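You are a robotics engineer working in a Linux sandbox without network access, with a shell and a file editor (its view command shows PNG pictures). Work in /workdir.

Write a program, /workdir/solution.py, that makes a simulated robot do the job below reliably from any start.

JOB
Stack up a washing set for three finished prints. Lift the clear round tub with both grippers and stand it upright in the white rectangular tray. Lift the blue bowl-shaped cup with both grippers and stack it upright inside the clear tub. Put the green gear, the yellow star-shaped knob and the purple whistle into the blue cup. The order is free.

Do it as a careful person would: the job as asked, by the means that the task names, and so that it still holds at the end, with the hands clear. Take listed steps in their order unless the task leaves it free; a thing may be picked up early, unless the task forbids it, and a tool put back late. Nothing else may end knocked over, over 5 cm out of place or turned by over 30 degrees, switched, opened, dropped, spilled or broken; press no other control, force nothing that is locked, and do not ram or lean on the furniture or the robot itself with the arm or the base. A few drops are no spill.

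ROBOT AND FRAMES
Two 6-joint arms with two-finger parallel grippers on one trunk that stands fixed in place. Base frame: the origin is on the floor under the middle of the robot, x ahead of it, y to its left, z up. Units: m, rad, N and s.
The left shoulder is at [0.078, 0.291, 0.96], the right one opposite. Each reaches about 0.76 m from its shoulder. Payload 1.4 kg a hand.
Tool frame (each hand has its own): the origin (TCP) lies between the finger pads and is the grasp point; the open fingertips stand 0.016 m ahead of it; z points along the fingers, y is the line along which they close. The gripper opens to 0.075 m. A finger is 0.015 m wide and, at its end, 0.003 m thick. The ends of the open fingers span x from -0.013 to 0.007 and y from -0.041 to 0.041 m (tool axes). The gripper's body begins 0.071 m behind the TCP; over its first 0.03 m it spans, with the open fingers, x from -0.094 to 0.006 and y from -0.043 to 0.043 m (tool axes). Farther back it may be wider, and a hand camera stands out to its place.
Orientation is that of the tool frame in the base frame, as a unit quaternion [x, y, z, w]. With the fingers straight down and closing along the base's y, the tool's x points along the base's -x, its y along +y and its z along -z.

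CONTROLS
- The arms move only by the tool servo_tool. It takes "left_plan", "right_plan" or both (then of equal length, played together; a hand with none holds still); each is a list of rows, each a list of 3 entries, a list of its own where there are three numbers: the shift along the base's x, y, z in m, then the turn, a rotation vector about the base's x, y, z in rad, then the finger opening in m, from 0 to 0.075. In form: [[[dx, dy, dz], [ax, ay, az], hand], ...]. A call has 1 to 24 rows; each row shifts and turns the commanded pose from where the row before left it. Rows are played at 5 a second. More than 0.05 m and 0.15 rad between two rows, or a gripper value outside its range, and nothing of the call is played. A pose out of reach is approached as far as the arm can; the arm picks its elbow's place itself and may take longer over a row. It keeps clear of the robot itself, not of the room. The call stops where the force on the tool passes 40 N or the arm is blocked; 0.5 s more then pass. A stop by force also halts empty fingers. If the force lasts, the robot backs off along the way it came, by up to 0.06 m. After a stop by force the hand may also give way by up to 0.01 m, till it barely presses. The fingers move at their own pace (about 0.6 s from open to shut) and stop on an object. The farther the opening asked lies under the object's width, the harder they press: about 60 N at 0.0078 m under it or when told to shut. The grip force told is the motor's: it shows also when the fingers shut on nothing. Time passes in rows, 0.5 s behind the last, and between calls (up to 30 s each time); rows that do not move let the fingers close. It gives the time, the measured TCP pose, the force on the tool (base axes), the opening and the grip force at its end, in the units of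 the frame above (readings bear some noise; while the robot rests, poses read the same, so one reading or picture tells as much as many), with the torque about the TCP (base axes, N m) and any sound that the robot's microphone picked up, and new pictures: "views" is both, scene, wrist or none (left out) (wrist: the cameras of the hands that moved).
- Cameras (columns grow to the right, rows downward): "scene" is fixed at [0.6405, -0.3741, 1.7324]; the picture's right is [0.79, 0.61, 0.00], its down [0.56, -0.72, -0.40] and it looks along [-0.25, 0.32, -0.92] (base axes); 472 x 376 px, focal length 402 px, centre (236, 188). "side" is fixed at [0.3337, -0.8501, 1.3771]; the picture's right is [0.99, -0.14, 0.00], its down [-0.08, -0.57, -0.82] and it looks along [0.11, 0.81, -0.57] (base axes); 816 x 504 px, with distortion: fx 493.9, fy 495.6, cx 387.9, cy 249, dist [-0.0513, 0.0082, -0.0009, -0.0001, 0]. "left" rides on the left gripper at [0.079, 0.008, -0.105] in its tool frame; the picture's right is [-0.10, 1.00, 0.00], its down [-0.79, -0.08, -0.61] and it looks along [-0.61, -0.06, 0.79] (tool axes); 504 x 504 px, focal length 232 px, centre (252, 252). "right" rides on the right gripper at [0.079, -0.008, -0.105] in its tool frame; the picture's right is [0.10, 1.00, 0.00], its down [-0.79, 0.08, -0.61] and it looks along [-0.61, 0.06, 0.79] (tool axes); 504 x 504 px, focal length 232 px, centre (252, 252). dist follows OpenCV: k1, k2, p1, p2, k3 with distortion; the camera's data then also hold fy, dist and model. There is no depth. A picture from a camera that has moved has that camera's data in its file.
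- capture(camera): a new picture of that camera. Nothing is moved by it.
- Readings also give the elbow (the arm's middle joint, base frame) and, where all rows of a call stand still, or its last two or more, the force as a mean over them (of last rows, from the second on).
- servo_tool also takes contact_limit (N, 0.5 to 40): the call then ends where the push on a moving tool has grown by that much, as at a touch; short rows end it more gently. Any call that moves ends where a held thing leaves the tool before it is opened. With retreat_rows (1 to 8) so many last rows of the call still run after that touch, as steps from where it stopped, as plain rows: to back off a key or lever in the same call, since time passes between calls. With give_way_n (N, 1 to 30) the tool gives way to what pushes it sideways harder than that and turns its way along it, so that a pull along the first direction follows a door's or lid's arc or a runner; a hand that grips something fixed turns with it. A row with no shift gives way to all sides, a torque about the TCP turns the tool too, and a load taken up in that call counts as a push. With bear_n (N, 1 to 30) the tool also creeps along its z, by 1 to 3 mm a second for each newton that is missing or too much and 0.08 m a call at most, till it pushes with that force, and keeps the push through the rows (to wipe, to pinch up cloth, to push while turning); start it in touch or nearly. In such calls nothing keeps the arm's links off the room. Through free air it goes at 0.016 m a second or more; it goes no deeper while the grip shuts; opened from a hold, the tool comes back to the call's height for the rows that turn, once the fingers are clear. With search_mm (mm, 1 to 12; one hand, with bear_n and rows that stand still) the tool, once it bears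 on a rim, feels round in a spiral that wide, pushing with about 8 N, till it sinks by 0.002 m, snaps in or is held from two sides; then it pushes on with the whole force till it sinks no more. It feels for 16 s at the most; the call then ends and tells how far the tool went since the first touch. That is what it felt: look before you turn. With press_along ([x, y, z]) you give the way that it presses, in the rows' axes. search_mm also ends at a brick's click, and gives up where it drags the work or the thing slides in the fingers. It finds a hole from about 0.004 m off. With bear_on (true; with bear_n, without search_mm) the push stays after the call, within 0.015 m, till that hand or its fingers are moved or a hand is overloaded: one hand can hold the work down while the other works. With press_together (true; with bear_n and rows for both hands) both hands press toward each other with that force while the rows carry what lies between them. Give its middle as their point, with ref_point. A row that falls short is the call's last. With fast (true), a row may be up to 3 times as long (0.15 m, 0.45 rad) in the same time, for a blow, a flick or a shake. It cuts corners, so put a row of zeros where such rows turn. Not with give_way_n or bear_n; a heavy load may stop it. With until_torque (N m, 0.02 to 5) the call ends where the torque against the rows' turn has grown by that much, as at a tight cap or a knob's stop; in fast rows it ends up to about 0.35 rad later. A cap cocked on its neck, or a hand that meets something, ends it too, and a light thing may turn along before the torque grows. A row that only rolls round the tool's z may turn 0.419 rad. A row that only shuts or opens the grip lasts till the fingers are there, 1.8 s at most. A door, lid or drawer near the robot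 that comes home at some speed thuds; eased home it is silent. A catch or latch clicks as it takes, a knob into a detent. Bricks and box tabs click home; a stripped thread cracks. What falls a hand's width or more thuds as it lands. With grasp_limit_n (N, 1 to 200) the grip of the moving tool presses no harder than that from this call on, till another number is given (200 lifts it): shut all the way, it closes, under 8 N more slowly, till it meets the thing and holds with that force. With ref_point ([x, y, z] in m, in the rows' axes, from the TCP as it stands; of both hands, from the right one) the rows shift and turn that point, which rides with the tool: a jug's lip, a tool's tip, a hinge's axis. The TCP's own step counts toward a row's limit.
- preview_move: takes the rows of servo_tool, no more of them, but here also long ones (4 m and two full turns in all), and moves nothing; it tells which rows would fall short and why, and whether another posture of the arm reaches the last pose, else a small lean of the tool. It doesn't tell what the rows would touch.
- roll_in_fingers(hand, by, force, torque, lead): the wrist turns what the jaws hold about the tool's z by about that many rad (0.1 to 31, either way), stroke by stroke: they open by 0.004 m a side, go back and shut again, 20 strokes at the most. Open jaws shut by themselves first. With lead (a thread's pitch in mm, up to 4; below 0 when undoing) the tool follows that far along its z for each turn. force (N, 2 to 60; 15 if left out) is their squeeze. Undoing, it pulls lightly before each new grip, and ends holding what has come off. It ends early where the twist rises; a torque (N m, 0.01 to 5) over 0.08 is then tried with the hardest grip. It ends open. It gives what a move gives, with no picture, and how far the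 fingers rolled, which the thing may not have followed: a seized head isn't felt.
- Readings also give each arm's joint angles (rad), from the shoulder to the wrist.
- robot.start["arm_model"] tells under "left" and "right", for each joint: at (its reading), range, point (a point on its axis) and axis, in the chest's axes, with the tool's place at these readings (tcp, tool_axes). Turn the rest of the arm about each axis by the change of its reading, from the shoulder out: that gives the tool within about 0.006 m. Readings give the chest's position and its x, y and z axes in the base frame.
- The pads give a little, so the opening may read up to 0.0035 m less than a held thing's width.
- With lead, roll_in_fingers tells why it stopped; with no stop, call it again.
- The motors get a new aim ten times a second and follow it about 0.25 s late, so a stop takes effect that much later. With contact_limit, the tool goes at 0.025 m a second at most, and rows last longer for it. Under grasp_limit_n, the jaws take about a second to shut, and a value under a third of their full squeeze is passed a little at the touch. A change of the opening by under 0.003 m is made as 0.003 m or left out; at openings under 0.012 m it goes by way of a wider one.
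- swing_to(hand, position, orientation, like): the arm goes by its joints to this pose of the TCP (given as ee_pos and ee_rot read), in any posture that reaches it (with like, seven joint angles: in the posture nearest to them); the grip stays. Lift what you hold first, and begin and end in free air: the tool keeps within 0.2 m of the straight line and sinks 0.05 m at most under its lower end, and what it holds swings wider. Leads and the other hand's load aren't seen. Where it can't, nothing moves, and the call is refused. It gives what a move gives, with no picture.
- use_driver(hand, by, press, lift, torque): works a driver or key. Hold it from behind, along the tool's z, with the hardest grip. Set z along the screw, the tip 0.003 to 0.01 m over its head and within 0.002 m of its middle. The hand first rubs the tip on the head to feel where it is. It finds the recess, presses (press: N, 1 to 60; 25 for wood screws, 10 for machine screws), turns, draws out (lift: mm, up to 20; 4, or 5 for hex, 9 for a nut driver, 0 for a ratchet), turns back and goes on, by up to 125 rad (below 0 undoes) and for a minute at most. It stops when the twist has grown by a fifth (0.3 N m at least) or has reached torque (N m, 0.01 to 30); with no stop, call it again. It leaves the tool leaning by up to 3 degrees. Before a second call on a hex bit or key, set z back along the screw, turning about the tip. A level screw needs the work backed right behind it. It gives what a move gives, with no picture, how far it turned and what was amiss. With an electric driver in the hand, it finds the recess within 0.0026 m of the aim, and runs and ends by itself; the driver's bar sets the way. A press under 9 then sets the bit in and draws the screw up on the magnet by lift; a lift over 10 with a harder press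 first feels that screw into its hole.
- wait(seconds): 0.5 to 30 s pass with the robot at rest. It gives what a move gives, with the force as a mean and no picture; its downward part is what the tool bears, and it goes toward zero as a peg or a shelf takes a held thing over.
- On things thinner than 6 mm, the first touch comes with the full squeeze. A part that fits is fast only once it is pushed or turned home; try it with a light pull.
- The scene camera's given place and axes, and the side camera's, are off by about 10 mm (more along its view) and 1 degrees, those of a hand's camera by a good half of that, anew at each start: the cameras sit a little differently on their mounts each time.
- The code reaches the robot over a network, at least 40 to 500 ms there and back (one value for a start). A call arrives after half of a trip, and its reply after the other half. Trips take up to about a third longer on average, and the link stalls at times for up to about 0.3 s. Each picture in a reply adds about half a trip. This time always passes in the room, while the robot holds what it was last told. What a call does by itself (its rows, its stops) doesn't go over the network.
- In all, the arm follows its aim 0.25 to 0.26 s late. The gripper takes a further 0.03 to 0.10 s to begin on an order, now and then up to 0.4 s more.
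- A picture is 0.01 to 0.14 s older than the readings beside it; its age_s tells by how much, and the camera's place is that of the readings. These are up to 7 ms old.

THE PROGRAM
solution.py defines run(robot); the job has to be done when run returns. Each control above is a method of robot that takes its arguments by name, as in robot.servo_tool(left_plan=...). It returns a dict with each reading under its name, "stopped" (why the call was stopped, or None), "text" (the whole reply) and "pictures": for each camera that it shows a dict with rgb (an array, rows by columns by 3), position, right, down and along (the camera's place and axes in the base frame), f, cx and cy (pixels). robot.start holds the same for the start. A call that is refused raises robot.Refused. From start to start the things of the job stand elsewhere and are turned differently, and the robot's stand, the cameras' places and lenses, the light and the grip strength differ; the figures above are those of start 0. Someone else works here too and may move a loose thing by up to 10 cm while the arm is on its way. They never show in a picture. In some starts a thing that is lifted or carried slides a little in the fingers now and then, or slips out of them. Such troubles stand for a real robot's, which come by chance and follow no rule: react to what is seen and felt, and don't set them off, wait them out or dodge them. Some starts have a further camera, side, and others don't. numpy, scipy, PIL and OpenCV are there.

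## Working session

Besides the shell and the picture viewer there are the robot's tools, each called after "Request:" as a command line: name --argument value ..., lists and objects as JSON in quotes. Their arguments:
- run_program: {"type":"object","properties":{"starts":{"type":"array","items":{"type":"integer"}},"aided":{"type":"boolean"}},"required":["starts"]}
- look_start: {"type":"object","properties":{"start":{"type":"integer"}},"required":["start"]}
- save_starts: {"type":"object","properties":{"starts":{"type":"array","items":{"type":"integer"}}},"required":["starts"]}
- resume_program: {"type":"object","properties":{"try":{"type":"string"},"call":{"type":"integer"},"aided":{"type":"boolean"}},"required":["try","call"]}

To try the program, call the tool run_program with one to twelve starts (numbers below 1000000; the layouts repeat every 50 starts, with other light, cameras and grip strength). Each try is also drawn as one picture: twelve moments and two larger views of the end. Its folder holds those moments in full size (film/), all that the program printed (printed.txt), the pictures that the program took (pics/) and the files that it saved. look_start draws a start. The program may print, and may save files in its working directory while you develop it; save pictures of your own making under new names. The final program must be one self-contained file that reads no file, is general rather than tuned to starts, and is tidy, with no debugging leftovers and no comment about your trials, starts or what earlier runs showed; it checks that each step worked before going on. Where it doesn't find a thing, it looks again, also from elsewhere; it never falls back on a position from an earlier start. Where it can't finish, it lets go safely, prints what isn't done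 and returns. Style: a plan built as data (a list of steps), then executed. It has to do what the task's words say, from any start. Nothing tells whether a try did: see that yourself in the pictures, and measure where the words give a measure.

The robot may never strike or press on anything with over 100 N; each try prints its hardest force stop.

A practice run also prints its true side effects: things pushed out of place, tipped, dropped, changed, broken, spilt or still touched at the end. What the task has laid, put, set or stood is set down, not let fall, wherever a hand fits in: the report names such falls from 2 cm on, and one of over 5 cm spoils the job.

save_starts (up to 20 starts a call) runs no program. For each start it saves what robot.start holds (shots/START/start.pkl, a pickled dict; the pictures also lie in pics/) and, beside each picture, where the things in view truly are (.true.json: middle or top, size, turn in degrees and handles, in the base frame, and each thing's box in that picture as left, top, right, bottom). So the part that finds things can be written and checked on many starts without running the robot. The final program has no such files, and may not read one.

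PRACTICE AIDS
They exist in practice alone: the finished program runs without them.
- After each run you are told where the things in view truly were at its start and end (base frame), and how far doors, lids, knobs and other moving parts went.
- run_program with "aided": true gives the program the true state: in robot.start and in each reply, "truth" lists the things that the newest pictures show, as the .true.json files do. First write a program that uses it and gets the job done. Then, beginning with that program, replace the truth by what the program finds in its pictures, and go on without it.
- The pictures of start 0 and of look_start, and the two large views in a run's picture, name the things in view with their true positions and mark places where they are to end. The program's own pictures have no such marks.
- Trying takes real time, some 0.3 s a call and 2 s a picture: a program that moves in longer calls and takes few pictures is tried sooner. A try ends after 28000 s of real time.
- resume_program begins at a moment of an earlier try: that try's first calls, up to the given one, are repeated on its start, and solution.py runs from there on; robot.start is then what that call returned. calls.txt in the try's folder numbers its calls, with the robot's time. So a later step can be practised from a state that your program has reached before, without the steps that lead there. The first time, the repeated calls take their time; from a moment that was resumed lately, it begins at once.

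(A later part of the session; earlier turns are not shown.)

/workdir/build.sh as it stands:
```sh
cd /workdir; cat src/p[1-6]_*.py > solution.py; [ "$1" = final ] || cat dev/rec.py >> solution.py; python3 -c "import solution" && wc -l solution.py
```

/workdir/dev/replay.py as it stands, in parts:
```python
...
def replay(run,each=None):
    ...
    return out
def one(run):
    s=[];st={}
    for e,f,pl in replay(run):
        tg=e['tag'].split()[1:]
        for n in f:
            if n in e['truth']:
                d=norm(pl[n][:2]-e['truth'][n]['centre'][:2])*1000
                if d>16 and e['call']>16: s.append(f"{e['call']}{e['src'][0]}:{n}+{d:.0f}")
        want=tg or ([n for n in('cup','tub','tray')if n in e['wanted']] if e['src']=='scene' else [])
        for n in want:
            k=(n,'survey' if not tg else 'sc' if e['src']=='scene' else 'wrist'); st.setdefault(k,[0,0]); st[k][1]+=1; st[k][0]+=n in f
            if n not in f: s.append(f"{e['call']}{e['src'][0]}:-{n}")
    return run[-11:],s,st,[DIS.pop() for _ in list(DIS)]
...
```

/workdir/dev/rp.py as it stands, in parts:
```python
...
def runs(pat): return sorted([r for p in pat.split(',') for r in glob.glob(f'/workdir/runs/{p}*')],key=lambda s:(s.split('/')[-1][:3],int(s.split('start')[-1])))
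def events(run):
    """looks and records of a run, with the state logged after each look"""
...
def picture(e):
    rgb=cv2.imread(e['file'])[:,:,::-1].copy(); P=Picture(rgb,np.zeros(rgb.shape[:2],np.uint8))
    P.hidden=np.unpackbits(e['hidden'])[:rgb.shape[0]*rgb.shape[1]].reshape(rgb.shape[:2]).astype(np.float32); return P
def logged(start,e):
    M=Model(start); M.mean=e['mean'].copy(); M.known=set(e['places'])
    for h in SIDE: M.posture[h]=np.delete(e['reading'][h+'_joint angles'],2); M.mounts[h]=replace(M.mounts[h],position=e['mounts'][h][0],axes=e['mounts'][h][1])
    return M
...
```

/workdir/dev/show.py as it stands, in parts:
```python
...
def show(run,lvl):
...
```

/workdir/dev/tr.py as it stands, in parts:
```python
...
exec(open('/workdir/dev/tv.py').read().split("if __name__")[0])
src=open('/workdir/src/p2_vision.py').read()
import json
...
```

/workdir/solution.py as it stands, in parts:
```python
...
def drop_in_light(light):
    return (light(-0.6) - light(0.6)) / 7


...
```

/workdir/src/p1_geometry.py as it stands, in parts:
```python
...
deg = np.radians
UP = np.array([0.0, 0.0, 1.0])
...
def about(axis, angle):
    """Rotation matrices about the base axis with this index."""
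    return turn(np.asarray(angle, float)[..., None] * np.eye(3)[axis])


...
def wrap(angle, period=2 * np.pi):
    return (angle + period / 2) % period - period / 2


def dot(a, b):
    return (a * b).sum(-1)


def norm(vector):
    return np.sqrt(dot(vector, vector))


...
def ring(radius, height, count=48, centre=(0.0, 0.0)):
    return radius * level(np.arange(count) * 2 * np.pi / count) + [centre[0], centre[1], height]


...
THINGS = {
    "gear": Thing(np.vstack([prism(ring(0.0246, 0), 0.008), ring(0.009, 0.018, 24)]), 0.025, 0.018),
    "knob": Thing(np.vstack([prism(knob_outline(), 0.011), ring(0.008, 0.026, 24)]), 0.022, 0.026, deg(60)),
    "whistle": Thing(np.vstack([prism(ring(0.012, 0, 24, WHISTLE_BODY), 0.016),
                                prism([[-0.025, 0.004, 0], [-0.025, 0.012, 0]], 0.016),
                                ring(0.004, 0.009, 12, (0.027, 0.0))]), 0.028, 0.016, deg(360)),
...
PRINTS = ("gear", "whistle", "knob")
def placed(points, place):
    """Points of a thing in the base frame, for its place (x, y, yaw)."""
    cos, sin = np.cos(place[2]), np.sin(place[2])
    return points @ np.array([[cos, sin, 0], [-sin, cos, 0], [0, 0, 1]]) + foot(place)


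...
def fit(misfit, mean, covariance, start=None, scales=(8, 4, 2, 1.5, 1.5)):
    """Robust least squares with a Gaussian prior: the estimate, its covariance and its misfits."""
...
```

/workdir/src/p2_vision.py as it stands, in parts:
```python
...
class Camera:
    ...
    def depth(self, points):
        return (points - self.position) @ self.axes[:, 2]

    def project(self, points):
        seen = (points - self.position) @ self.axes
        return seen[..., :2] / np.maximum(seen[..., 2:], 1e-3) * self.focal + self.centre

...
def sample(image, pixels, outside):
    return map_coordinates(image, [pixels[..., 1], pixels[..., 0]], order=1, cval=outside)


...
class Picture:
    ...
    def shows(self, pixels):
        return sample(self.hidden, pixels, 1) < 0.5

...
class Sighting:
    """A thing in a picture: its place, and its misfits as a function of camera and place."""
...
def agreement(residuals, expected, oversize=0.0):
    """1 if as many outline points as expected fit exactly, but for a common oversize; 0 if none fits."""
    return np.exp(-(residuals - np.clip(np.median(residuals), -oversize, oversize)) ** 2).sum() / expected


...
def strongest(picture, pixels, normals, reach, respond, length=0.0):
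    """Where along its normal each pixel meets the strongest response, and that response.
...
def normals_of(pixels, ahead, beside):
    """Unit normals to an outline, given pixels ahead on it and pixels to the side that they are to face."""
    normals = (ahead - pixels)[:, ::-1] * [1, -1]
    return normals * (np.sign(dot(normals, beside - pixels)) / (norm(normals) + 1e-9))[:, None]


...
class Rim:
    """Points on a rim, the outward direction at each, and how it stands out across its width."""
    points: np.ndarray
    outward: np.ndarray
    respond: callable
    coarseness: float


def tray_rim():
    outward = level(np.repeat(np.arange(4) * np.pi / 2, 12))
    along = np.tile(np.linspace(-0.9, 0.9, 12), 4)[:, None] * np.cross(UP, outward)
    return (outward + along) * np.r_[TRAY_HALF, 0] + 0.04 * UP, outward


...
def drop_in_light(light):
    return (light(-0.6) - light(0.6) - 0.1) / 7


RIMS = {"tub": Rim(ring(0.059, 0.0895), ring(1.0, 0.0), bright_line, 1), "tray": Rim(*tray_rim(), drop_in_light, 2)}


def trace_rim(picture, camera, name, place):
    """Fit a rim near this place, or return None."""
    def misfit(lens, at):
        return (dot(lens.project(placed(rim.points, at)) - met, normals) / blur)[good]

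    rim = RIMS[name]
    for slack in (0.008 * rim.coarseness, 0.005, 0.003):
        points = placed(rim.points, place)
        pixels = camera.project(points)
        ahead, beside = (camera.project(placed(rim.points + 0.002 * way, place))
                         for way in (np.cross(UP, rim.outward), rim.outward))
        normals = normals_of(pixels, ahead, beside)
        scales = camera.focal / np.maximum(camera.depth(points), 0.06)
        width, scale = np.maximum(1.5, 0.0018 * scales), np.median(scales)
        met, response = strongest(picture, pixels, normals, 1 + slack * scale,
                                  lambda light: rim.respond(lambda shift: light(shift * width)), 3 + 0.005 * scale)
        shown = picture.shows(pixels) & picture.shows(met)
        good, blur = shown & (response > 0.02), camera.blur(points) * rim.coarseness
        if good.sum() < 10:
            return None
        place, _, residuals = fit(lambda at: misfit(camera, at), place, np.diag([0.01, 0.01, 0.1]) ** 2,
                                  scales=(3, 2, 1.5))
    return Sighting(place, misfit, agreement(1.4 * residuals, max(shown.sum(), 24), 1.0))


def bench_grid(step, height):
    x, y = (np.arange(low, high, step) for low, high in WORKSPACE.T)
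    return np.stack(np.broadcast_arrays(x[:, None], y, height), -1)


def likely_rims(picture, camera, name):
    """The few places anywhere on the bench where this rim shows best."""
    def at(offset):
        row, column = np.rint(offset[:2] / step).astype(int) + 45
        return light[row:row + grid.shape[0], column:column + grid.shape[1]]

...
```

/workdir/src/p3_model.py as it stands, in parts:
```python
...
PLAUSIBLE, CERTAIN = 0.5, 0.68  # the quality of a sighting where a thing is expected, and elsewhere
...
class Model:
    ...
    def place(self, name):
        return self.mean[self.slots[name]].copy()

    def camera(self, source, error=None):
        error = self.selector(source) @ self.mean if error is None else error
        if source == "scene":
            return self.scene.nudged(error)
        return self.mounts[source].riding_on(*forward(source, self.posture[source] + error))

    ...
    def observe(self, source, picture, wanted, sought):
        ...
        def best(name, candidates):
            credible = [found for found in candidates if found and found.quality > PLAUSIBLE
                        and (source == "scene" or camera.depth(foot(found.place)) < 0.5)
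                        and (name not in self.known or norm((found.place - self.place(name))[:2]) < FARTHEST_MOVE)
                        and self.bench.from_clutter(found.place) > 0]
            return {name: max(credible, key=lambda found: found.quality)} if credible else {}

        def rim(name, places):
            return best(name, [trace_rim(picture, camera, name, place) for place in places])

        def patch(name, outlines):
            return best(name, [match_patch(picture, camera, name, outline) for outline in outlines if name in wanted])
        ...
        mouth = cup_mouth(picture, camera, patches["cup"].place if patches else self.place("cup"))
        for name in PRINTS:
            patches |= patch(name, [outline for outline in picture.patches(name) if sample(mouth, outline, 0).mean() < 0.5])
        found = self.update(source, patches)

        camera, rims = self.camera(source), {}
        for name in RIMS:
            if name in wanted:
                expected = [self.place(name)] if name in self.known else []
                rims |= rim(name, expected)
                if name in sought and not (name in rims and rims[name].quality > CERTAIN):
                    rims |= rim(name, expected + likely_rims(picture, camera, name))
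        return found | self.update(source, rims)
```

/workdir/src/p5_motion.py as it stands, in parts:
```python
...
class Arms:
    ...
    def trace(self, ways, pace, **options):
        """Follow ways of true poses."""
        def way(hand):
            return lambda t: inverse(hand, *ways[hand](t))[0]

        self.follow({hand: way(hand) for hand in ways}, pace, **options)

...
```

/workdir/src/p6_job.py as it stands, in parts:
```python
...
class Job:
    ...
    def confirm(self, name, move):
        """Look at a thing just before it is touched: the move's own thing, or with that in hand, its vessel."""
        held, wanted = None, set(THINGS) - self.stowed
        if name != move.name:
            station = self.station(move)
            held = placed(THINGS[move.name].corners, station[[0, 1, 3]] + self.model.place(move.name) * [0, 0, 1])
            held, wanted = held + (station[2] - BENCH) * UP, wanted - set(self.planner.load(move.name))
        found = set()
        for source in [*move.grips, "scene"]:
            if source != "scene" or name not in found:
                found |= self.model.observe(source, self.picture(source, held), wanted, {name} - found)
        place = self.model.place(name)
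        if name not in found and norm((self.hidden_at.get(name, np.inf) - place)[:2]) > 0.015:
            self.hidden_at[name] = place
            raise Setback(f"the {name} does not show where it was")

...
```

```bash
cd /workdir && cat > dev/tw.py <<'E'
import sys
_a=sys.argv; sys.argv=_a[:1]
exec(open('/workdir/dev/rp.py').read().split("if __name__")[0])
for run in runs(_a[1]):
    start,E=events(run); k=0
    for e in E:
        if e['kind']!='seen' or 'tray' not in e['wanted'] or 'tray' not in e['places']: continue
        if (e['src']=='scene' and e['call'] in range(14,19)) or (e['tag']=='confirm tray' and e['src']!='scene'):
            M=logged(start,e); P=picture(e); c=M.camera(e['src']); p=M.place('tray'); t=e['truth']['tray']
            rim=RIMS['tray']; pts=placed(rim.points,p); offs=np.arange(-.03,.03,.0005); o=rim.outward@about(2,p[2]).T
            px=c.project(pts[:,None]+offs[:,None]*o[:,None]); L=sample(P.light,px,0); ok=P.shows(px[:,40:80]).all(1)
            st=L[:,:-6]-L[:,6:]; b=offs[3:-3][st.argmax(1)]*1000
            s=trace_rim(P,c,'tray',p)
            print(run[-6:],e['call'],e['src'][0],t['size'] if e['src']=='scene' else '','err',np.round((p[:2]-t['centre'][:2])*1000),round(np.degrees(wrap(p[2]-deg(t['yaw']),np.pi)),1),'sides',[f"{np.median(b[i*12:i*12+12][ok[i*12:i*12+12]]):.1f}({ok[i*12:i*12+12].sum()},{np.median(st.max(1)[i*12:i*12+12][ok[i*12:i*12+12]]):.1f})" if ok[i*12:i*12+12].any() else '-' for i in range(4)],s and round(s.quality,2))
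E
python3 dev/tw.py 013_start1,013_start2,013_start3,013_start4,013_start5,013_start6,013_start7
```

```text
start1 16 s [0.24, 0.16, 0.04] err [-2. -1.] 0.0 sides ['1.3(12,0.7)', '3.0(12,0.7)', '1.5(12,0.9)', '2.8(12,0.9)'] 0.94
start1 179 r  err [4. 9.] 1.4 sides ['-5.5(10,0.6)', '-1.0(11,1.4)', '-', '-1.7(6,1.2)'] 0.91
start1 203 l  err [ 5. 11.] 1.1 sides ['0.5(5,0.8)', '-', '-', '3.0(3,0.8)'] None
start1 204 r  err [ 3. 10.] 1.3 sides ['-1.0(6,1.5)', '19.3(10,4.4)', '0.0(12,1.3)', '1.3(4,1.1)'] 0.81
start1 220 r  err [ 4. 11.] 1.4 sides ['-5.2(10,0.2)', '1.0(11,1.1)', '-', '7.3(6,0.6)'] 0.45
start2 16 s [0.24, 0.16, 0.04] err [ 5. -2.] 0.3 sides ['1.0(12,0.8)', '4.0(12,0.7)', '17.0(3,4.3)', '-2.0(12,1.2)'] 0.99
start2 149 l  err [ 1. -5.] -0.1 sides ['6.3(4,0.9)', '-', '-', '3.0(3,0.8)'] None
start2 150 r  err [  6. -15.] -1.5 sides ['19.5(3,4.0)', '20.5(8,4.2)', '0.5(12,1.2)', '-2.0(4,0.8)'] 0.72
start3 16 s [0.24, 0.16, 0.04] err [ 5. -1.] -0.1 sides ['0.0(12,0.8)', '1.0(12,1.2)', '0.5(12,1.3)', '0.0(12,0.6)'] 0.94
start3 150 l  err [ 3. -0.] -0.5 sides ['-', '21.5(1,3.9)', '0.0(1,0.9)', '4.0(8,1.3)'] 0.5
start3 151 r  err [ 3. -0.] -0.5 sides ['-', '10.0(6,1.0)', '-2.0(4,0.7)', '-1.5(2,0.9)'] 0.32
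start4 135 r  err [-2.  1.] -0.5 sides ['0.0(8,1.0)', '-1.0(10,1.6)', '-', '0.5(6,1.5)'] 0.99
start4 157 l  err [-2.  3.] 0.1 sides ['1.0(11,0.7)', '9.5(5,0.9)', '-', '-'] 0.58
start4 158 r  err [-2.  3.] 0.1 sides ['-', '-4.5(3,1.6)', '20.5(7,4.0)', '3.5(5,1.5)'] None
start4 174 r  err [-2.  3.] 0.0 sides ['0.5(10,1.3)', '-1.0(8,1.3)', '-', '0.0(4,1.4)'] 0.93
start5 16 s [0.24, 0.16, 0.04] err [ 1. -2.] -0.1 sides ['1.0(12,0.7)', '4.0(12,0.7)', '2.0(12,0.8)', '3.5(12,0.8)'] 0.88
start5 141 r  err [ 1. -4.] 0.1 sides ['0.0(8,0.9)', '-0.5(11,1.4)', '-', '1.0(6,1.2)'] 0.99
start5 162 l  err [ 2. -4.] 0.2 sides ['0.5(12,0.7)', '-', '-', '0.0(3,0.4)'] 0.62
start5 163 r  err [ 0. -6.] 0.2 sides ['-', '0.0(5,1.6)', '1.3(8,1.1)', '1.3(4,1.4)'] 0.71
start5 179 r  err [ 0. -6.] 0.1 sides ['-6.0(8,0.2)', '2.5(12,1.2)', '24.5(9,1.8)', '-2.5(9,0.2)'] 0.58
start6 16 s [0.24, 0.16, 0.04] err [0. 1.] 0.2 sides ['1.0(12,1.1)', '2.0(12,0.7)', '-0.5(12,0.7)', '0.5(12,0.9)'] 0.98
start6 144 l  err [ 5. -4.] -0.3 sides ['8.0(5,0.5)', '2.8(8,1.1)', '-', '-'] 0.44
start6 145 r  err [ 3. -5.] -0.4 sides ['1.3(4,0.6)', '0.0(1,1.5)', '-', '0.5(9,1.3)'] 0.6
start7 16 s [0.24, 0.16, 0.04] err [-11.  10.] 0.0 sides ['0.5(12,0.9)', '1.0(12,0.6)', '-1.2(12,0.3)', '3.5(12,0.8)'] 0.84
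start7 176 r  err [-8.  5.] -0.1 sides ['-0.5(7,0.9)', '-2.5(11,1.4)', '-', '0.0(7,1.4)'] 0.96
start7 459 r  err [-15.  -5.] -0.1 sides ['-2.0(7,0.9)', '-0.5(11,1.5)', '-', '-0.5(8,1.4)'] 0.98
```

```bash
cd /workdir && python3 - <<'E'
def sub(f,a,b,n=1):
    s=open(f).read(); assert s.count(a)>=1,(f,a); open(f,'w').write(s.replace(a,b,n))
P2='src/p2_vision.py';P3='src/p3_model.py'
sub(P2,"return (light(-0.6) - light(0.6) - 0.1) / 7","return (light(-0.6) - light(0.6)) / 7")
sub(P2,"        good, blur = shown & (response > 0.02), camera.blur(points) * rim.coarseness\n","""        good = shown & (response > max(0.02, rim.evenness * np.quantile(response * shown, 0.9)))
        blur = camera.blur(points) * rim.coarseness
""")
sub(P2,"    coarseness: float\n","    coarseness: float\n    evenness: float  # the share of the best response that counts as the rim's\n")
sub(P2,"""RIMS = {"tub": Rim(ring(0.059, 0.0895), ring(1.0, 0.0), bright_line, 1), "tray": Rim(*tray_rim(), drop_in_light, 2)}""",
"""RIMS = {"tub": Rim(ring(0.059, 0.0895), ring(1.0, 0.0), bright_line, coarseness=1, evenness=0.0),
        "tray": Rim(*tray_rim(), drop_in_light, coarseness=2, evenness=0.4)}""")
E
export OMP_NUM_THREADS=1 OPENBLAS_NUM_THREADS=1; R=013_start1,013_start2,013_start3,013_start4,013_start5,013_start6; python3 dev/replay.py $R; python3 dev/rp.py 013_start4:tray:5:106:132 013_start5:tub:105:179 013_start2:tub:140:141 013_start1:tray:220
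```

```text
/013_start1 136r:-tub 203l:-tray 217s:-tub 220r:tub+18 220r:-tray 230s:-tub
/013_start2 140l:-tub 141r:-tub 149l:-tray 150r:tray+19 163s:-tub
/013_start3 142l:-tub 150l:-tray 151r:-tray 164s:-tub
/013_start4 5s:-tray 149l:-tub 157l:-tray 171s:-tub 187s:-tub
/013_start5 105r:-tub 176s:-tub 191s:-tub
/013_start6 94l:-tub 133l:-tub 134r:-tub 144l:-tray 157s:-tub
cup/survey 66/66; cup/wrist 41/41; gear/wrist 7/7; knob/wrist 6/6; tray/sc 2/2; tray/survey 65/66; tray/wrist 11/18; tub/sc 3/3; tub/survey 57/66; tub/wrist 21/30; whistle/wrist 6/6;
gear 0.1/0.2 knob 0.1/0.2 whistle 0.1/0.3 cup 0.2/1.1 tub 0.5/1.5 tray 1.5/5.6
```

View /workdir/v/a.png

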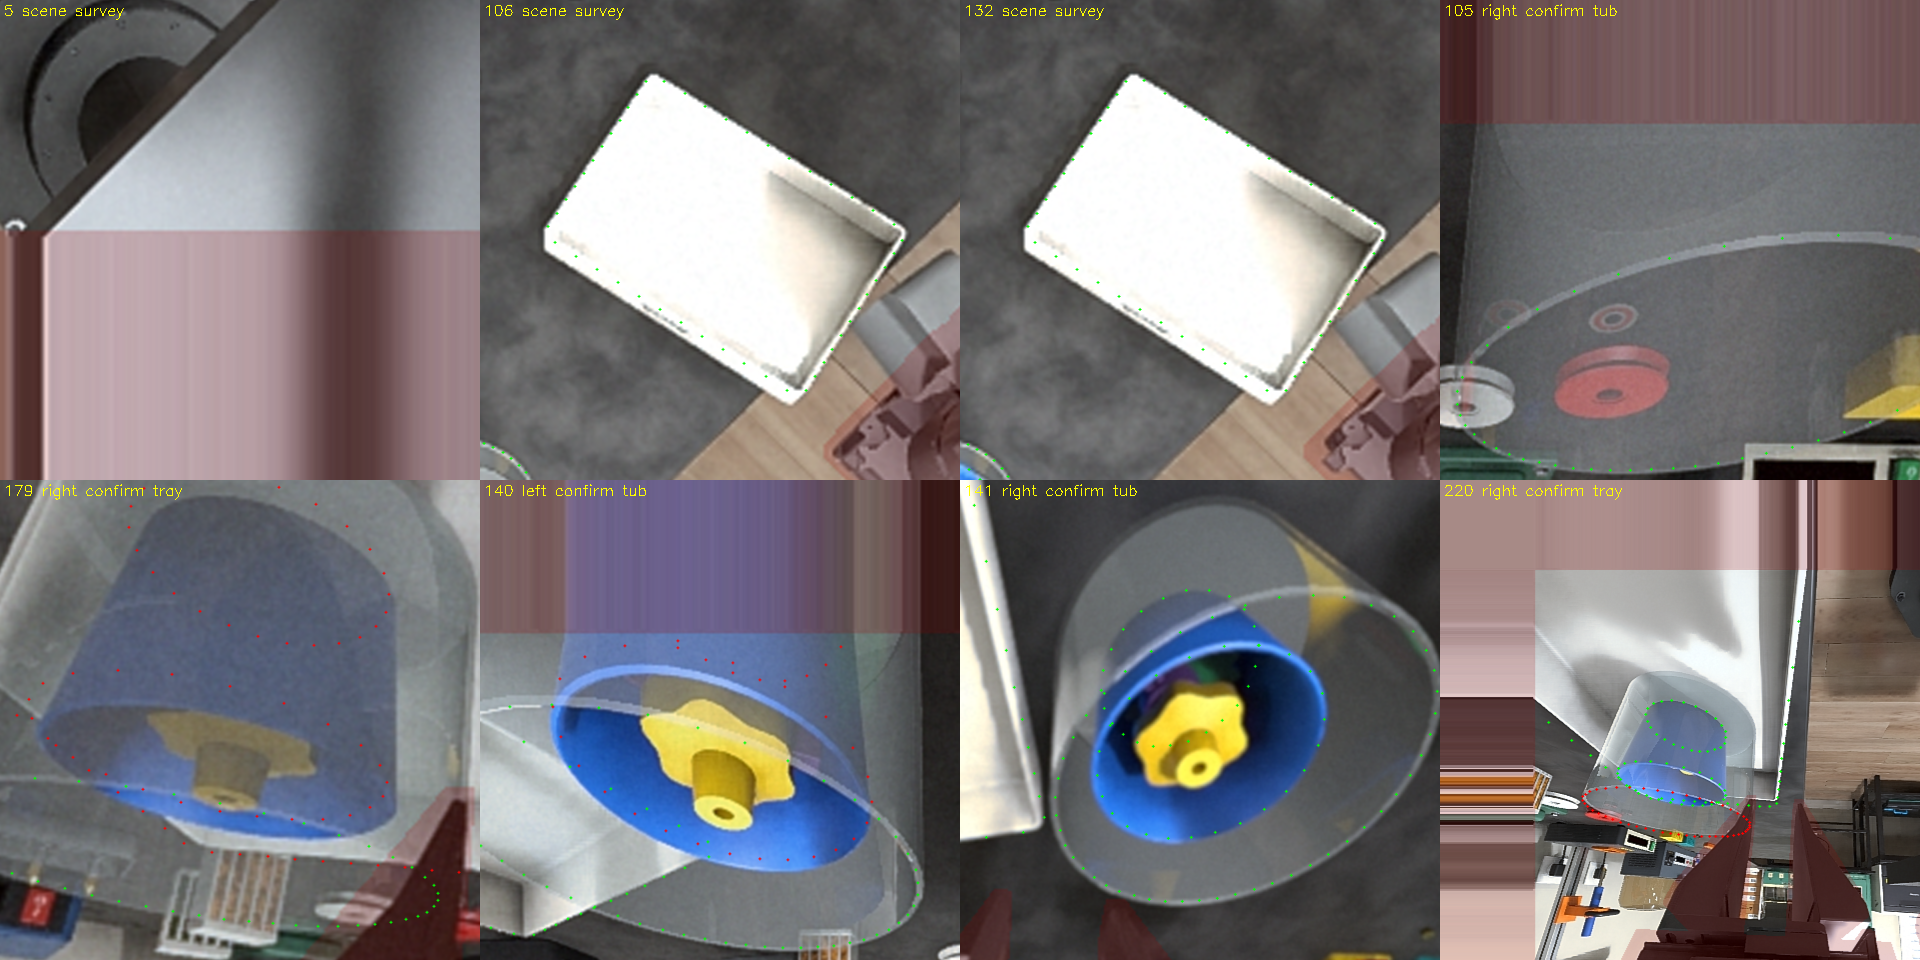

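```bash
cd /workdir && python3 - <<'E'
s=open('src/p2_vision.py').read()
a=s.index('def trace_rim('); b=s.index('def bench_grid(')
s=s[:a]+'''def trace_rim(picture, camera, name, place):
    """Fit a rim near this place, or return None. The camera may be a little higher than believed."""
    def misfit(lens, at):
        return (dot(lens.project(placed(edge, at)) - met, normals) / blur)[good]

    def lifted(by):
        return replace(camera, position=camera.position + by * UP)

    rim, guess = RIMS[name], np.r_[place, 0]
    faces_camera = dot(rim.outward @ about(2, place[2]).T, camera.position - placed(rim.points, place)) > 0
    edge = rim.points - rim.skirt * faces_camera[:, None] * UP
    for slack in (0.008 * rim.coarseness, 0.005, 0.003):
        points = placed(edge, guess)
        pixels, ahead, beside = (lifted(guess[3]).project(placed(edge + 0.002 * way, guess))
                                 for way in (0, np.cross(UP, rim.outward), rim.outward))
        normals = normals_of(pixels, ahead, beside)
        scales = camera.focal / np.maximum(camera.depth(points), 0.06)
        width, scale = np.maximum(1.5, 0.0018 * scales), np.median(scales)
        met, response = strongest(picture, pixels, normals, 1 + slack * scale,
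                                  lambda light: rim.respond(lambda shift: light(shift * width)), 3 + 0.005 * scale)
        shown = picture.shows(pixels) & picture.shows(met)
        good = shown & (response > max(0.02, rim.evenness * np.quantile(response * shown, 0.9)))
        blur = camera.blur(points) * rim.coarseness
        if good.sum() < 10:
            return None
        guess, _, residuals = fit(lambda at: misfit(lifted(at[3]), at), guess * [1, 1, 1, 0],
                                  np.diag([0.01, 0.01, 0.1, 0.002]) ** 2, guess, scales=(3, 2, 1.5))
    return Sighting(guess[:3], misfit, agreement(1.4 * residuals, max(shown.sum(), 24), 1.0))


'''+s[b:]
s=s.replace("    evenness: float  # the share of the best response that counts as the rim's\n","    evenness: float  # the share of the best response that counts as the rim's\n    skirt: float  # how far below the rim the outline runs where the outer wall shows\n")
s=s.replace("evenness=0.0)","evenness=0.0, skirt=0.0)").replace("evenness=0.4)","evenness=0.4, skirt=0.04)")
open('src/p2_vision.py','w').write(s)
E
export OMP_NUM_THREADS=1 OPENBLAS_NUM_THREADS=1; R=013_start1,013_start2,013_start3,013_start4,013_start5,013_start6; python3 dev/replay.py $R
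cat > dev/tq.py <<'E'
import sys
_b=sys.argv; sys.argv=_b[:1]
exec(open('/workdir/dev/replay.py').read().split("def one(")[0])
def job(run):
    o=[]
    def each(M,e,P):
        c=M.camera(e['src'])
        for n in RIMS:
            if n in M.known and n in e['wanted'] and (e['tag']=='confirm '+n or e['src']=='scene'):
                s=trace_rim(P,c,n,M.place(n)); q=s.quality if s else 0
                al=[trace_rim(P,c,n,p) for p in likely_rims(P,c,n)]; tp=np.array(e['truth'][n]['centre'][:2]) if n in e['truth'] else M.place(n)[:2]
                far=max([x.quality for x in al if x and norm(x.place[:2]-tp)>.03]+[0]); near=max([x.quality for x in al if x and norm(x.place[:2]-tp)<=.03]+[0])
                o.append((n,'scene' if e['src']=='scene' else 'wrist',q,near,far,run[-2:]+':'+str(e['call'])))
    replay(run,each); return o
from multiprocessing import Pool
O=sum(Pool(2).map(job,runs(_b[1])),[])
for n in RIMS:
    for k in('scene','wrist'):
        X=[o for o in O if o[:2]==(n,k)]; print(n,k,len(X))
        print('  expected low',*[f'{o[2]:.2f}@{o[5]}' for o in sorted(X,key=lambda o:o[2])[:14]])
        print('  search quantiles',np.round(np.quantile([o[3] for o in X],[.1,.25,.5,.75]),2).tolist(),' false',*[f'{o[4]:.2f}@{o[5]}' for o in sorted(X,key=lambda o:-o[4])[:6]])
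E
python3 dev/tq.py $R
```

```text
/013_start1 136r:-tub 203l:-tray 217s:-tub 220r:tub+26 230s:-tub
/013_start2 149l:-tray 163s:-tub
/013_start3 150l:-tray 151r:-tray 164s:-tub
/013_start4 171s:-tub 187s:-tub
/013_start5 176s:-tub 179r:tub+16 191s:-tub
/013_start6 133l:-tub 144l:-tray 157s:-tub
cup/survey 66/66; cup/wrist 41/41; gear/wrist 7/7; knob/wrist 6/6; tray/sc 2/2; tray/survey 66/66; tray/wrist 13/18; tub/sc 3/3; tub/survey 57/66; tub/wrist 28/30; whistle/wrist 6/6;
gear 0.1/0.1 knob 0.1/0.2 whistle 0.1/0.2 cup 0.2/1.3 tub 1.0/8.1 tray 1.3/4.9
tub scene 64
  expected low 0.00@t5:180 0.11@t1:230 0.18@t4:171 0.18@t3:164 0.19@t5:176 0.21@t6:157 0.24@t5:191 0.28@t1:217 0.29@t2:163 0.29@t4:187 0.63@t4:146 0.66@t4:132 0.66@t4:106 0.67@t2:138
  search quantiles [0.09, 0.75, 0.91, 0.96]  false 0.26@t5:16 0.25@t1:83 0.25@t5:176 0.24@t5:115 0.23@t1:119 0.23@t5:191
tub wrist 30
  expected low 0.14@t1:136 0.49@t6:133 0.54@t5:105 0.54@t1:194 0.56@t4:149 0.57@t5:154 0.60@t6:118 0.61@t2:102 0.62@t2:140 0.64@t6:94 0.69@t2:126 0.71@t1:163 0.80@t1:164 0.81@t3:142
  search quantiles [0.47, 0.62, 0.85, 0.93]  false 0.48@t4:120 0.38@t5:126 0.33@t4:96 0.27@t4:149 0.25@t2:126 0.23@t1:194
tray scene 65
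  expected low 0.61@t3:152 0.75@t4:171 0.84@t4:146 0.85@t5:176 0.87@t3:164 0.87@t5:151 0.88@t4:187 0.90@t3:140 0.91@t3:29 0.92@t4:106 0.92@t3:90 0.92@t3:66 0.92@t3:115 0.92@t3:103
  search quantiles [0.89, 0.94, 0.99, 0.99]  false 0.59@t2:103 0.48@t6:135 0.47@t5:180 0.44@t4:146 0.44@t3:16 0.43@t5:68
tray wrist 18
  expected low 0.00@t1:203 0.00@t2:149 0.40@t6:144 0.49@t3:151 0.49@t3:150 0.50@t1:220 0.60@t4:157 0.61@t6:145 0.62@t5:162 0.63@t5:179 0.66@t4:158 0.83@t5:163 0.95@t4:174 0.97@t1:179
  search quantiles [0.0, 0.0, 0.62, 0.95]  false 0.75@t4:174 0.69@t1:204 0.56@t2:150 0.54@t4:135 0.47@t5:163 0.43@t4:157
```

```bash
cd /workdir && python3 - <<'E'
def sub(f,a,b,n=1):
    s=open(f).read(); assert s.count(a)>=1,(f,a); open(f,'w').write(s.replace(a,b,n))
P2='src/p2_vision.py';P3='src/p3_model.py';P6='src/p6_job.py'
sub(P2,'''def trace_rim(picture, camera, name, place):
    """Fit a rim near this place, or return None. The camera may be a little higher than believed."""''','''def trace_rim(picture, camera, name, place, share=0.5):
    """Fit a rim near this place, or return None; for full quality that share of it has to show."""''')
sub(P2,"max(shown.sum(), 24), 1.0))","max(shown.sum(), share * len(edge)), 1.0))")
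sub(P3,"""        def rim(name, places):
            return best(name, [trace_rim(picture, camera, name, place) for place in places])

""","")
sub(P3,"""                expected = [self.place(name)] if name in self.known else []
                rims |= rim(name, expected)
                if name in sought and not (name in rims and rims[name].quality > CERTAIN):
                    rims |= rim(name, expected + likely_rims(picture, camera, name))
""","""                traces = [trace_rim(picture, camera, name, self.place(name))] if name in self.known else []
                if name in sought and not any(trace and trace.quality > CERTAIN for trace in traces):
                    traces += [trace_rim(picture, camera, name, place, 0.7) for place in likely_rims(picture, camera, name)]
                rims |= best(name, traces)
""")
sub(P6,"held, wanted = None, set(THINGS) - self.stowed","held, wanted = None, {name, \"cup\", *PRINTS} - self.stowed")
s=open('dev/tq.py').read(); open('dev/tq.py','w').write(s.replace("trace_rim(P,c,n,p) for","trace_rim(P,c,n,p,.7) for"))
E
export OMP_NUM_THREADS=1 OPENBLAS_NUM_THREADS=1; R=013_start1,013_start2,013_start3,013_start4,013_start5,013_start6; python3 dev/tq.py $R | grep -v expected; sh build.sh; python3 dev/tpl.py 2>&1 | tail -30
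```

```text
tub scene 64
  search quantiles [0.09, 0.68, 0.91, 0.96]  false 0.26@t5:16 0.25@t1:83 0.25@t5:176 0.24@t5:115 0.23@t1:119 0.23@t5:191
tub wrist 30
  search quantiles [0.48, 0.62, 0.84, 0.91]  false 0.48@t4:120 0.34@t5:126 0.32@t4:96 0.27@t4:149 0.24@t2:126 0.23@t6:133
tray scene 65
  search quantiles [0.87, 0.93, 0.99, 0.99]  false 0.56@t2:103 0.48@t6:135 0.47@t5:180 0.44@t4:146 0.44@t3:16 0.43@t5:68
tray wrist 18
  search quantiles [0.0, 0.0, 0.47, 0.74]  false 0.59@t1:204 0.53@t4:174 0.50@t4:135 0.46@t2:150 0.43@t4:157 0.38@t1:203
1593 solution.py
   carry tub [ 0.56  -0.055]->[ 0.558 -0.23 ] z13 T15 ['l h-38 t65 l-3', 'r h-22 t20 l3'] c4.8 0.3s
   slide tray [ 0.56  -0.265]->[ 0.625 -0.426] z0 T0 ['r h3 t25 l0'] c0.1
start 12
   carry gear [0.422 0.109]->[0.586 0.128] z3 T0 ['l h-40 t25 l0'] c0.1 0.2s
   carry whistle [0.562 0.021]->[0.586 0.128] z26 T0 ['l h-30 t35 l0'] c0.9 0.1s
   carry knob [ 0.421 -0.156]->[0.586 0.128] z33 T0 ['l h-60 t35 l0'] c0.5 0.1s
   slide cup [0.586 0.128]->[0.5  0.08] z0 T0 ['l h-90 t20 l7'] c0.0 3.4s
   slide tub [ 0.596 -0.109]->[ 0.5   -0.085] z0 T0 ['r h-45 t25 l3'] c0.1 3.3s
   carry cup [0.5  0.08]->[ 0.505 -0.086] z18 T15 ['l h-30 t35 l-7', 'r h-15 t20 l12'] c6.4 0.7s
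   slide tray [ 0.521 -0.368]->[ 0.5  -0.31] z0 T0 ['r h37 t15 l0'] c0.0 1.9s
   carry tub [ 0.5   -0.085]->[ 0.479 -0.282] z3 T0 ['l h-30 t60 l-7', 'r h-15 t20 l3'] c3.6 0.4s
   slide tray [ 0.5  -0.31]->[ 0.521 -0.368] z0 T0 ['r h37 t25 l0'] c0.1
start 13
   carry gear [0.508 0.025]->[0.588 0.248] z3 T0 ['l h-40 t25 l0'] c0.1 0.1s
   carry whistle [0.591 0.068]->[0.588 0.248] z26 T0 ['l h-10 t35 l0'] c0.8 0.1s
   carry knob [ 0.445 -0.141]->[0.588 0.248] z33 T0 ['l h-60 t35 l0'] c0.5 0.1s
   slide cup [0.588 0.248]->[0.5   0.095] z0 T0 ['l h-90 t20 l7'] c0.0 2.7s
   slide tub [ 0.565 -0.106]->[ 0.53 -0.04] z0 T0 ['r h-68 t20 l3'] c0.0 3.2s
   carry cup [0.5   0.095]->[ 0.535 -0.04 ] z19 T15 ['l h-30 t35 l-7', 'r h-7 t25 l12'] c8.0 0.7s
   slide tray [ 0.53  -0.348]->[ 0.515 -0.235] z0 T0 ['r h-25 t15 l0'] c0.0 1.6s
   carry tub [ 0.53 -0.04]->[ 0.483 -0.22 ] z3 T0 ['l h-22 t50 l-3', 'r h-7 t20 l3'] c1.8 0.4s
   slide tray [ 0.515 -0.235]->[ 0.53  -0.348] z0 T0 ['r h-25 t15 l0'] c0.2
start 17
   carry gear [0.479 0.184]->[0.519 0.346] z3 T0 ['l h-80 t20 l0'] c0.0 0.3s
   carry whistle [0.627 0.227]->[0.519 0.346] z26 T0 ['l h30 t35 l0'] c1.9 0.1s
   carry knob [ 0.51  -0.041]->[0.519 0.346] z33 T0 ['l h-50 t30 l0'] c0.2 0.1s
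   slide tub [0.646 0.073]->[ 0.53 -0.04] z0 T0 ['l h-60 t40 l3'] c0.8 3.0s
   slide cup [0.519 0.346]->[0.515 0.095] z0 T0 ['l h-90 t20 l7'] c0.0 2.8s
   carry cup [0.515 0.095]->[ 0.535 -0.04 ] z20 T30 ['l h-45 t35 l-7', 'r h-7 t35 l7'] c9.9 3.1s
   carry tub [ 0.53 -0.04]->[ 0.517 -0.23 ] z3 T0 ['l h-22 t55 l-7', 'r h-7 t20 l3'] c2.8 0.4s
```

Request:
run_program --starts '[8,9,10,11,13,14,15,16]' --aided true

```text
start 8: the program ran to its end; ended at 363 s after 185 calls; force stops 0; side effects: none; picture: runs/014_start8/film.png
truly, at the start (base frame, m): wash tub middle [0.703, -0.005, 0.795], turned -178.0 degrees; done output tray top [0.601, -0.185, 0.753], turned 7.0 degrees; weighing cup middle [0.709, 0.12, 0.78], turned -106.0 degrees; wash tub top [0.703, -0.005, 0.752], turned -178.0 degrees; printed gear middle [0.577, 0.115, 0.759], turned 66.0 degrees; printed knob middle [0.542, 0.039, 0.763], turned -63.0 degrees; printed whistle middle [0.497, 0.234, 0.758], turned -143.0 degrees
truly, at the end (base frame, m): wash tub middle [0.568, -0.19, 0.799], turned -176.0 degrees; done output tray top [0.601, -0.185, 0.753], turned 7.0 degrees; weighing cup middle [0.571, -0.18, 0.788], turned -115.0 degrees; wash tub top [0.568, -0.19, 0.756], turned -176.0 degrees; printed gear middle [0.574, -0.179, 0.771], turned 59.0 degrees; printed knob middle [0.572, -0.178, 0.809], turned -47.0 degrees; printed whistle middle [0.573, -0.176, 0.788], turned -135.0 degrees
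truly, parts that move: hot air gun trigger slides from 0 (shut) to 6 (open) mm: -0 at the start, -0 to -0 on the way, -0 at the end; red roller wheel crush rib slides from 0 (shut) to 6 (open) mm: 0 at the start, 0 to 0 on the way, 0 at the end; white roller wheel crush rib slides from 0 (shut) to 6 (open) mm: 0 at the start, 0 to 0 on the way, 0 at the end
The washing set is stacked.
cpu 16

start 9: the program ran to its end; ended at 347 s after 194 calls; force stops 0; side effects: none; picture: runs/014_start9/film.png
truly, at the start (base frame, m): wash tub middle [0.65, -0.072, 0.795], turned 0.0 degrees; done output tray top [0.619, -0.422, 0.753], turned -87.0 degrees; weighing cup middle [0.642, 0.134, 0.78], turned 62.0 degrees; wash tub top [0.65, -0.072, 0.752], turned 0.0 degrees; printed gear middle [0.497, 0.015, 0.759], turned -139.0 degrees; printed knob middle [0.477, -0.16, 0.763], turned 18.0 degrees; printed whistle middle [0.484, 0.192, 0.758], turned -174.0 degrees
truly, at the end (base frame, m): wash tub middle [0.623, -0.391, 0.799], turned 5.0 degrees; done output tray top [0.625, -0.418, 0.753], turned -85.0 degrees; weighing cup middle [0.63, -0.39, 0.788], turned 60.0 degrees; wash tub top [0.623, -0.391, 0.756], turned 5.0 degrees; printed gear middle [0.632, -0.395, 0.771], turned -140.0 degrees; printed knob middle [0.615, -0.381, 0.806], turned 16.0 degrees; printed whistle middle [0.631, -0.393, 0.79], turned 156.0 degrees
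truly, parts that move: red roller wheel crush rib slides from 0 (shut) to 6 (open) mm: 0 at the start, 0 to 0 on the way, 0 at the end; white roller wheel crush rib slides from 0 (shut) to 6 (open) mm: 0 at the start, 0 to 0 on the way, 0 at the end; hot air gun trigger slides from 0 (shut) to 6 (open) mm: -0 at the start, -0 to -0 on the way, -0 at the end
stack the cup in the tub: the tub has moved
The washing set is stacked.
cpu 19

start 10: the program ran to its end; ended at 417 s after 203 calls; force stops 0; side effects: none; picture: runs/014_start10/film.png
truly, at the start (base frame, m): wash tub middle [0.684, -0.064, 0.795], turned -159.0 degrees; done output tray top [0.582, -0.3, 0.753], turned -47.0 degrees; weighing cup middle [0.716, 0.074, 0.78], turned 171.0 degrees; wash tub top [0.684, -0.064, 0.752], turned -159.0 degrees; printed gear middle [0.476, -0.026, 0.759], turned -176.0 degrees; printed knob middle [0.469, -0.117, 0.763], turned 134.0 degrees; printed whistle middle [0.563, 0.109, 0.758], turned 96.0 degrees; output tray middle [0.582, -0.3, 0.77], turned -47.0 degrees
truly, at the end (base frame, m): wash tub middle [0.56, -0.242, 0.799], turned -166.0 degrees; done output tray top [0.585, -0.297, 0.753], turned -46.0 degrees; weighing cup middle [0.56, -0.23, 0.788], turned 158.0 degrees; wash tub top [0.56, -0.242, 0.756], turned -166.0 degrees; printed gear middle [0.561, -0.224, 0.771], turned 170.0 degrees; printed knob middle [0.563, -0.246, 0.786], turned 111.0 degrees; printed whistle middle [0.549, -0.222, 0.786], turned 76.0 degrees; output tray middle [0.585, -0.297, 0.77], turned -46.0 degrees
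truly, parts that move: red roller wheel crush rib slides from 0 (shut) to 6 (open) mm: 0 at the start, 0 to 0 on the way, 0 at the end; insert press power switch turns from -7 (shut) to 7 (open) degrees: -7 at the start, -7 to -7 on the way, -7 at the end; white roller wheel crush rib slides from 0 (shut) to 6 (open) mm: 0 at the start, 0 to 0 on the way, 0 at the end; filament dryer material dial turns from 0 (shut) to 120 (open) degrees: 0 at the start, 0 to 0 on the way, 0 at the end; yellow housing pilot wall slides from 0 (shut) to 6 (open) mm: 0 at the start, 0 to 0 on the way, 0 at the end; teal housing pilot wall slides from 0 (shut) to 6 (open) mm: 0 at the start, 0 to 0 on the way, 0 at the end; hot air gun trigger slides from 0 (shut) to 6 (open) mm: -0 at the start, -0 to -0 on the way, -0 at the end
stand the tub in the tray: a pose was out of reach
The washing set is stacked.
cpu 17

start 11: the program ran to its end; ended at 304 s after 158 calls; force stops 0; side effects: none; picture: runs/014_start11/film.png
truly, at the start (base frame, m): wash tub middle [0.64, 0.0, 0.795], turned 0.0 degrees; done output tray top [0.514, -0.267, 0.753], turned 75.0 degrees; weighing cup middle [0.66, 0.14, 0.78], turned -66.0 degrees; wash tub top [0.64, 0.0, 0.752], turned 0.0 degrees; printed gear middle [0.489, 0.061, 0.759], turned 160.0 degrees; printed knob middle [0.5, -0.043, 0.763], turned 135.0 degrees; printed whistle middle [0.527, 0.153, 0.758], turned 98.0 degrees; output tray middle [0.514, -0.267, 0.77], turned 75.0 degrees
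truly, at the end (base frame, m): wash tub middle [0.519, -0.235, 0.799], turned -5.0 degrees; done output tray top [0.514, -0.267, 0.753], turned 75.0 degrees; weighing cup middle [0.527, -0.234, 0.788], turned -60.0 degrees; wash tub top [0.519, -0.235, 0.756], turned -5.0 degrees; printed gear middle [0.526, -0.234, 0.771], turned 168.0 degrees; printed knob middle [0.541, -0.243, 0.79], turned 145.0 degrees; printed whistle middle [0.516, -0.232, 0.778], turned 106.0 degrees; output tray middle [0.514, -0.267, 0.77], turned 75.0 degrees
truly, parts that move: hot air gun trigger slides from 0 (shut) to 6 (open) mm: -0 at the start, -0 to -0 on the way, -0 at the end; yellow housing pilot wall slides from 0 (shut) to 6 (open) mm: 0 at the start, 0 to 0 on the way, 0 at the end; red roller wheel crush rib slides from 0 (shut) to 6 (open) mm: 0 at the start, 0 to 0 on the way, 0 at the end; white roller wheel crush rib slides from 0 (shut) to 6 (open) mm: 0 at the start, 0 to 0 on the way, 0 at the end; teal housing pilot wall slides from 0 (shut) to 6 (open) mm: 0 at the start, 0 to 0 on the way, 0 at the end
The washing set is stacked.
cpu 13

start 13: the program ran to its end; ended at 399 s after 190 calls; force stops 0; side effects: none; picture: runs/014_start13/film.png
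truly, at the start (base frame, m): wash tub middle [0.543, -0.112, 0.795], turned -170.0 degrees; done output tray top [0.507, -0.357, 0.753], turned -24.0 degrees; weighing cup middle [0.56, 0.241, 0.78], turned -79.0 degrees; wash tub top [0.543, -0.112, 0.752], turned -170.0 degrees; printed gear middle [0.482, 0.018, 0.759], turned -167.0 degrees; printed knob middle [0.421, -0.148, 0.763], turned -140.0 degrees; printed whistle middle [0.564, 0.062, 0.758], turned -6.0 degrees; output tray middle [0.507, -0.357, 0.77], turned -24.0 degrees
truly, at the end (base frame, m): wash tub middle [0.471, -0.339, 0.799], turned -171.0 degrees; done output tray top [0.506, -0.352, 0.753], turned -24.0 degrees; weighing cup middle [0.479, -0.336, 0.788], turned -65.0 degrees; wash tub top [0.471, -0.339, 0.756], turned -171.0 degrees; printed gear middle [0.48, -0.334, 0.771], turned -150.0 degrees; printed knob middle [0.48, -0.333, 0.809], turned -125.0 degrees; printed whistle middle [0.482, -0.336, 0.788], turned 10.0 degrees; output tray middle [0.506, -0.352, 0.77], turned -24.0 degrees
truly, parts that move: teal housing pilot wall slides from 0 (shut) to 6 (open) mm: 0 at the start, 0 to 0 on the way, 0 at the end; red roller wheel crush rib slides from 0 (shut) to 6 (open) mm: 0 at the start, 0 to 0 on the way, 0 at the end; white roller wheel crush rib slides from 0 (shut) to 6 (open) mm: 0 at the start, 0 to 0 on the way, 0 at the end; filament dryer material dial turns from 0 (shut) to 120 (open) degrees: 0 at the start, 0 to 0 on the way, 0 at the end; insert press power switch turns from -7 (shut) to 7 (open) degrees: -7 at the start, -7 to -7 on the way, -7 at the end; hot air gun trigger slides from 0 (shut) to 6 (open) mm: -0 at the start, -0 to -0 on the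 way, -0 at the end
put the gear into the cup: the gear is not held
The washing set is stacked.
cpu 15

start 14: the program ran to its end; ended at 326 s after 161 calls; force stops 0; side effects: none; picture: runs/014_start14/film.png
truly, at the start (base frame, m): wash tub middle [0.623, -0.07, 0.795], turned -90.0 degrees; done output tray top [0.556, -0.249, 0.753], turned -179.0 degrees; weighing cup middle [0.551, 0.208, 0.78], turned 124.0 degrees; wash tub top [0.623, -0.07, 0.752], turned -90.0 degrees; printed gear middle [0.528, 0.103, 0.759], turned -138.0 degrees; printed knob middle [0.48, 0.032, 0.763], turned -169.0 degrees; printed whistle middle [0.627, 0.098, 0.758], turned -13.0 degrees; output tray middle [0.556, -0.249, 0.77], turned -179.0 degrees
truly, at the end (base frame, m): wash tub middle [0.525, -0.252, 0.799], turned -91.0 degrees; done output tray top [0.556, -0.249, 0.753], turned -179.0 degrees; weighing cup middle [0.53, -0.247, 0.788], turned 156.0 degrees; wash tub top [0.525, -0.252, 0.756], turned -91.0 degrees; printed gear middle [0.536, -0.247, 0.771], turned -108.0 degrees; printed knob middle [0.535, -0.247, 0.809], turned -140.0 degrees; printed whistle middle [0.536, -0.247, 0.788], turned 19.0 degrees; output tray middle [0.556, -0.249, 0.77], turned -179.0 degrees
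truly, parts that move: teal housing pilot wall slides from 0 (shut) to 6 (open) mm: 0 at the start, 0 to 0 on the way, 0 at the end; white roller wheel crush rib slides from 0 (shut) to 6 (open) mm: 0 at the start, 0 to 0 on the way, 0 at the end; red roller wheel crush rib slides from 0 (shut) to 6 (open) mm: 0 at the start, 0 to 0 on the way, 0 at the end; insert press power switch turns from -7 (shut) to 7 (open) degrees: -7 at the start, -7 to -7 on the way, -7 at the end; yellow housing pilot wall slides from 0 (shut) to 6 (open) mm: 0 at the start, 0 to 0 on the way, 0 at the end; hot air gun trigger slides from 0 (shut) to 6 (open) mm: -0 at the start, -0 to -0 on the way, -0 at the end
The washing set is stacked.
cpu 16

start 15: the program ran to its end; ended at 295 s after 150 calls; force stops 0; side effects: none; picture: runs/014_start15/film.png
truly, at the start (base frame, m): wash tub middle [0.705, -0.028, 0.795], turned 177.0 degrees; done output tray top [0.559, -0.227, 0.753], turned 8.0 degrees; weighing cup middle [0.64, 0.226, 0.78], turned 103.0 degrees; wash tub top [0.705, -0.028, 0.752], turned 177.0 degrees; printed gear middle [0.493, 0.002, 0.759], turned 49.0 degrees; printed knob middle [0.553, -0.086, 0.763], turned 120.0 degrees; printed whistle middle [0.511, 0.08, 0.758], turned 154.0 degrees; output tray middle [0.559, -0.227, 0.77], turned 8.0 degrees
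truly, at the end (base frame, m): wash tub middle [0.53, -0.221, 0.799], turned -177.0 degrees; done output tray top [0.559, -0.227, 0.753], turned 8.0 degrees; weighing cup middle [0.532, -0.218, 0.788], turned 117.0 degrees; wash tub top [0.53, -0.221, 0.756], turned -177.0 degrees; printed gear middle [0.529, -0.217, 0.771], turned 65.0 degrees; printed knob middle [0.532, -0.22, 0.809], turned 138.0 degrees; printed whistle middle [0.537, -0.219, 0.788], turned -165.0 degrees; output tray middle [0.559, -0.227, 0.77], turned 8.0 degrees
truly, parts that move: red roller wheel crush rib slides from 0 (shut) to 6 (open) mm: 0 at the start, 0 to 0 on the way, 0 at the end; white roller wheel crush rib slides from 0 (shut) to 6 (open) mm: 0 at the start, 0 to 0 on the way, 0 at the end; insert press power switch turns from -7 (shut) to 7 (open) degrees: -7 at the start, -7 to -7 on the way, -7 at the end; filament dryer material dial turns from 0 (shut) to 120 (open) degrees: 0 at the start, 0 to 0 on the way, 0 at the end
The washing set is stacked.
cpu 13

start 16: the program ran to its end; ended at 385 s after 212 calls; force stops 0; side effects: none; picture: runs/014_start16/film.png
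truly, at the start (base frame, m): wash tub middle [0.642, 0.029, 0.795], turned -178.0 degrees; done output tray top [0.593, -0.263, 0.753], turned 168.0 degrees; weighing cup middle [0.61, 0.344, 0.78], turned -92.0 degrees; wash tub top [0.642, 0.029, 0.752], turned -178.0 degrees; printed gear middle [0.545, 0.135, 0.759], turned -96.0 degrees; printed knob middle [0.531, -0.073, 0.763], turned -171.0 degrees; printed whistle middle [0.528, 0.239, 0.758], turned -148.0 degrees; output tray middle [0.593, -0.263, 0.77], turned 168.0 degrees
truly, at the end (base frame, m): wash tub middle [0.559, -0.257, 0.799], turned -176.0 degrees; done output tray top [0.593, -0.258, 0.753], turned 169.0 degrees; weighing cup middle [0.565, -0.257, 0.788], turned -89.0 degrees; wash tub top [0.559, -0.257, 0.756], turned -176.0 degrees; printed gear middle [0.568, -0.256, 0.771], turned -94.0 degrees; printed knob middle [0.565, -0.256, 0.809], turned -165.0 degrees; printed whistle middle [0.569, -0.256, 0.788], turned -144.0 degrees; output tray middle [0.593, -0.258, 0.77], turned 169.0 degrees
truly, parts that move: red roller wheel crush rib slides from 0 (shut) to 6 (open) mm: 0 at the start, 0 to 0 on the way, 0 at the end; white roller wheel crush rib slides from 0 (shut) to 6 (open) mm: 0 at the start, 0 to 0 on the way, 0 at the end; filament dryer material dial turns from 0 (shut) to 120 (open) degrees: 0 at the start, 0 to 0 on the way, 0 at the end; insert press power switch turns from -7 (shut) to 7 (open) degrees: -7 at the start, -7 to -7 on the way, -7 at the end; hot air gun trigger slides from 0 (shut) to 6 (open) mm: -0 at the start, -0 to -0 on the way, -0 at the end
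stack the cup in the tub: the tub does not show where it was
The washing set is stacked.
cpu 25
```

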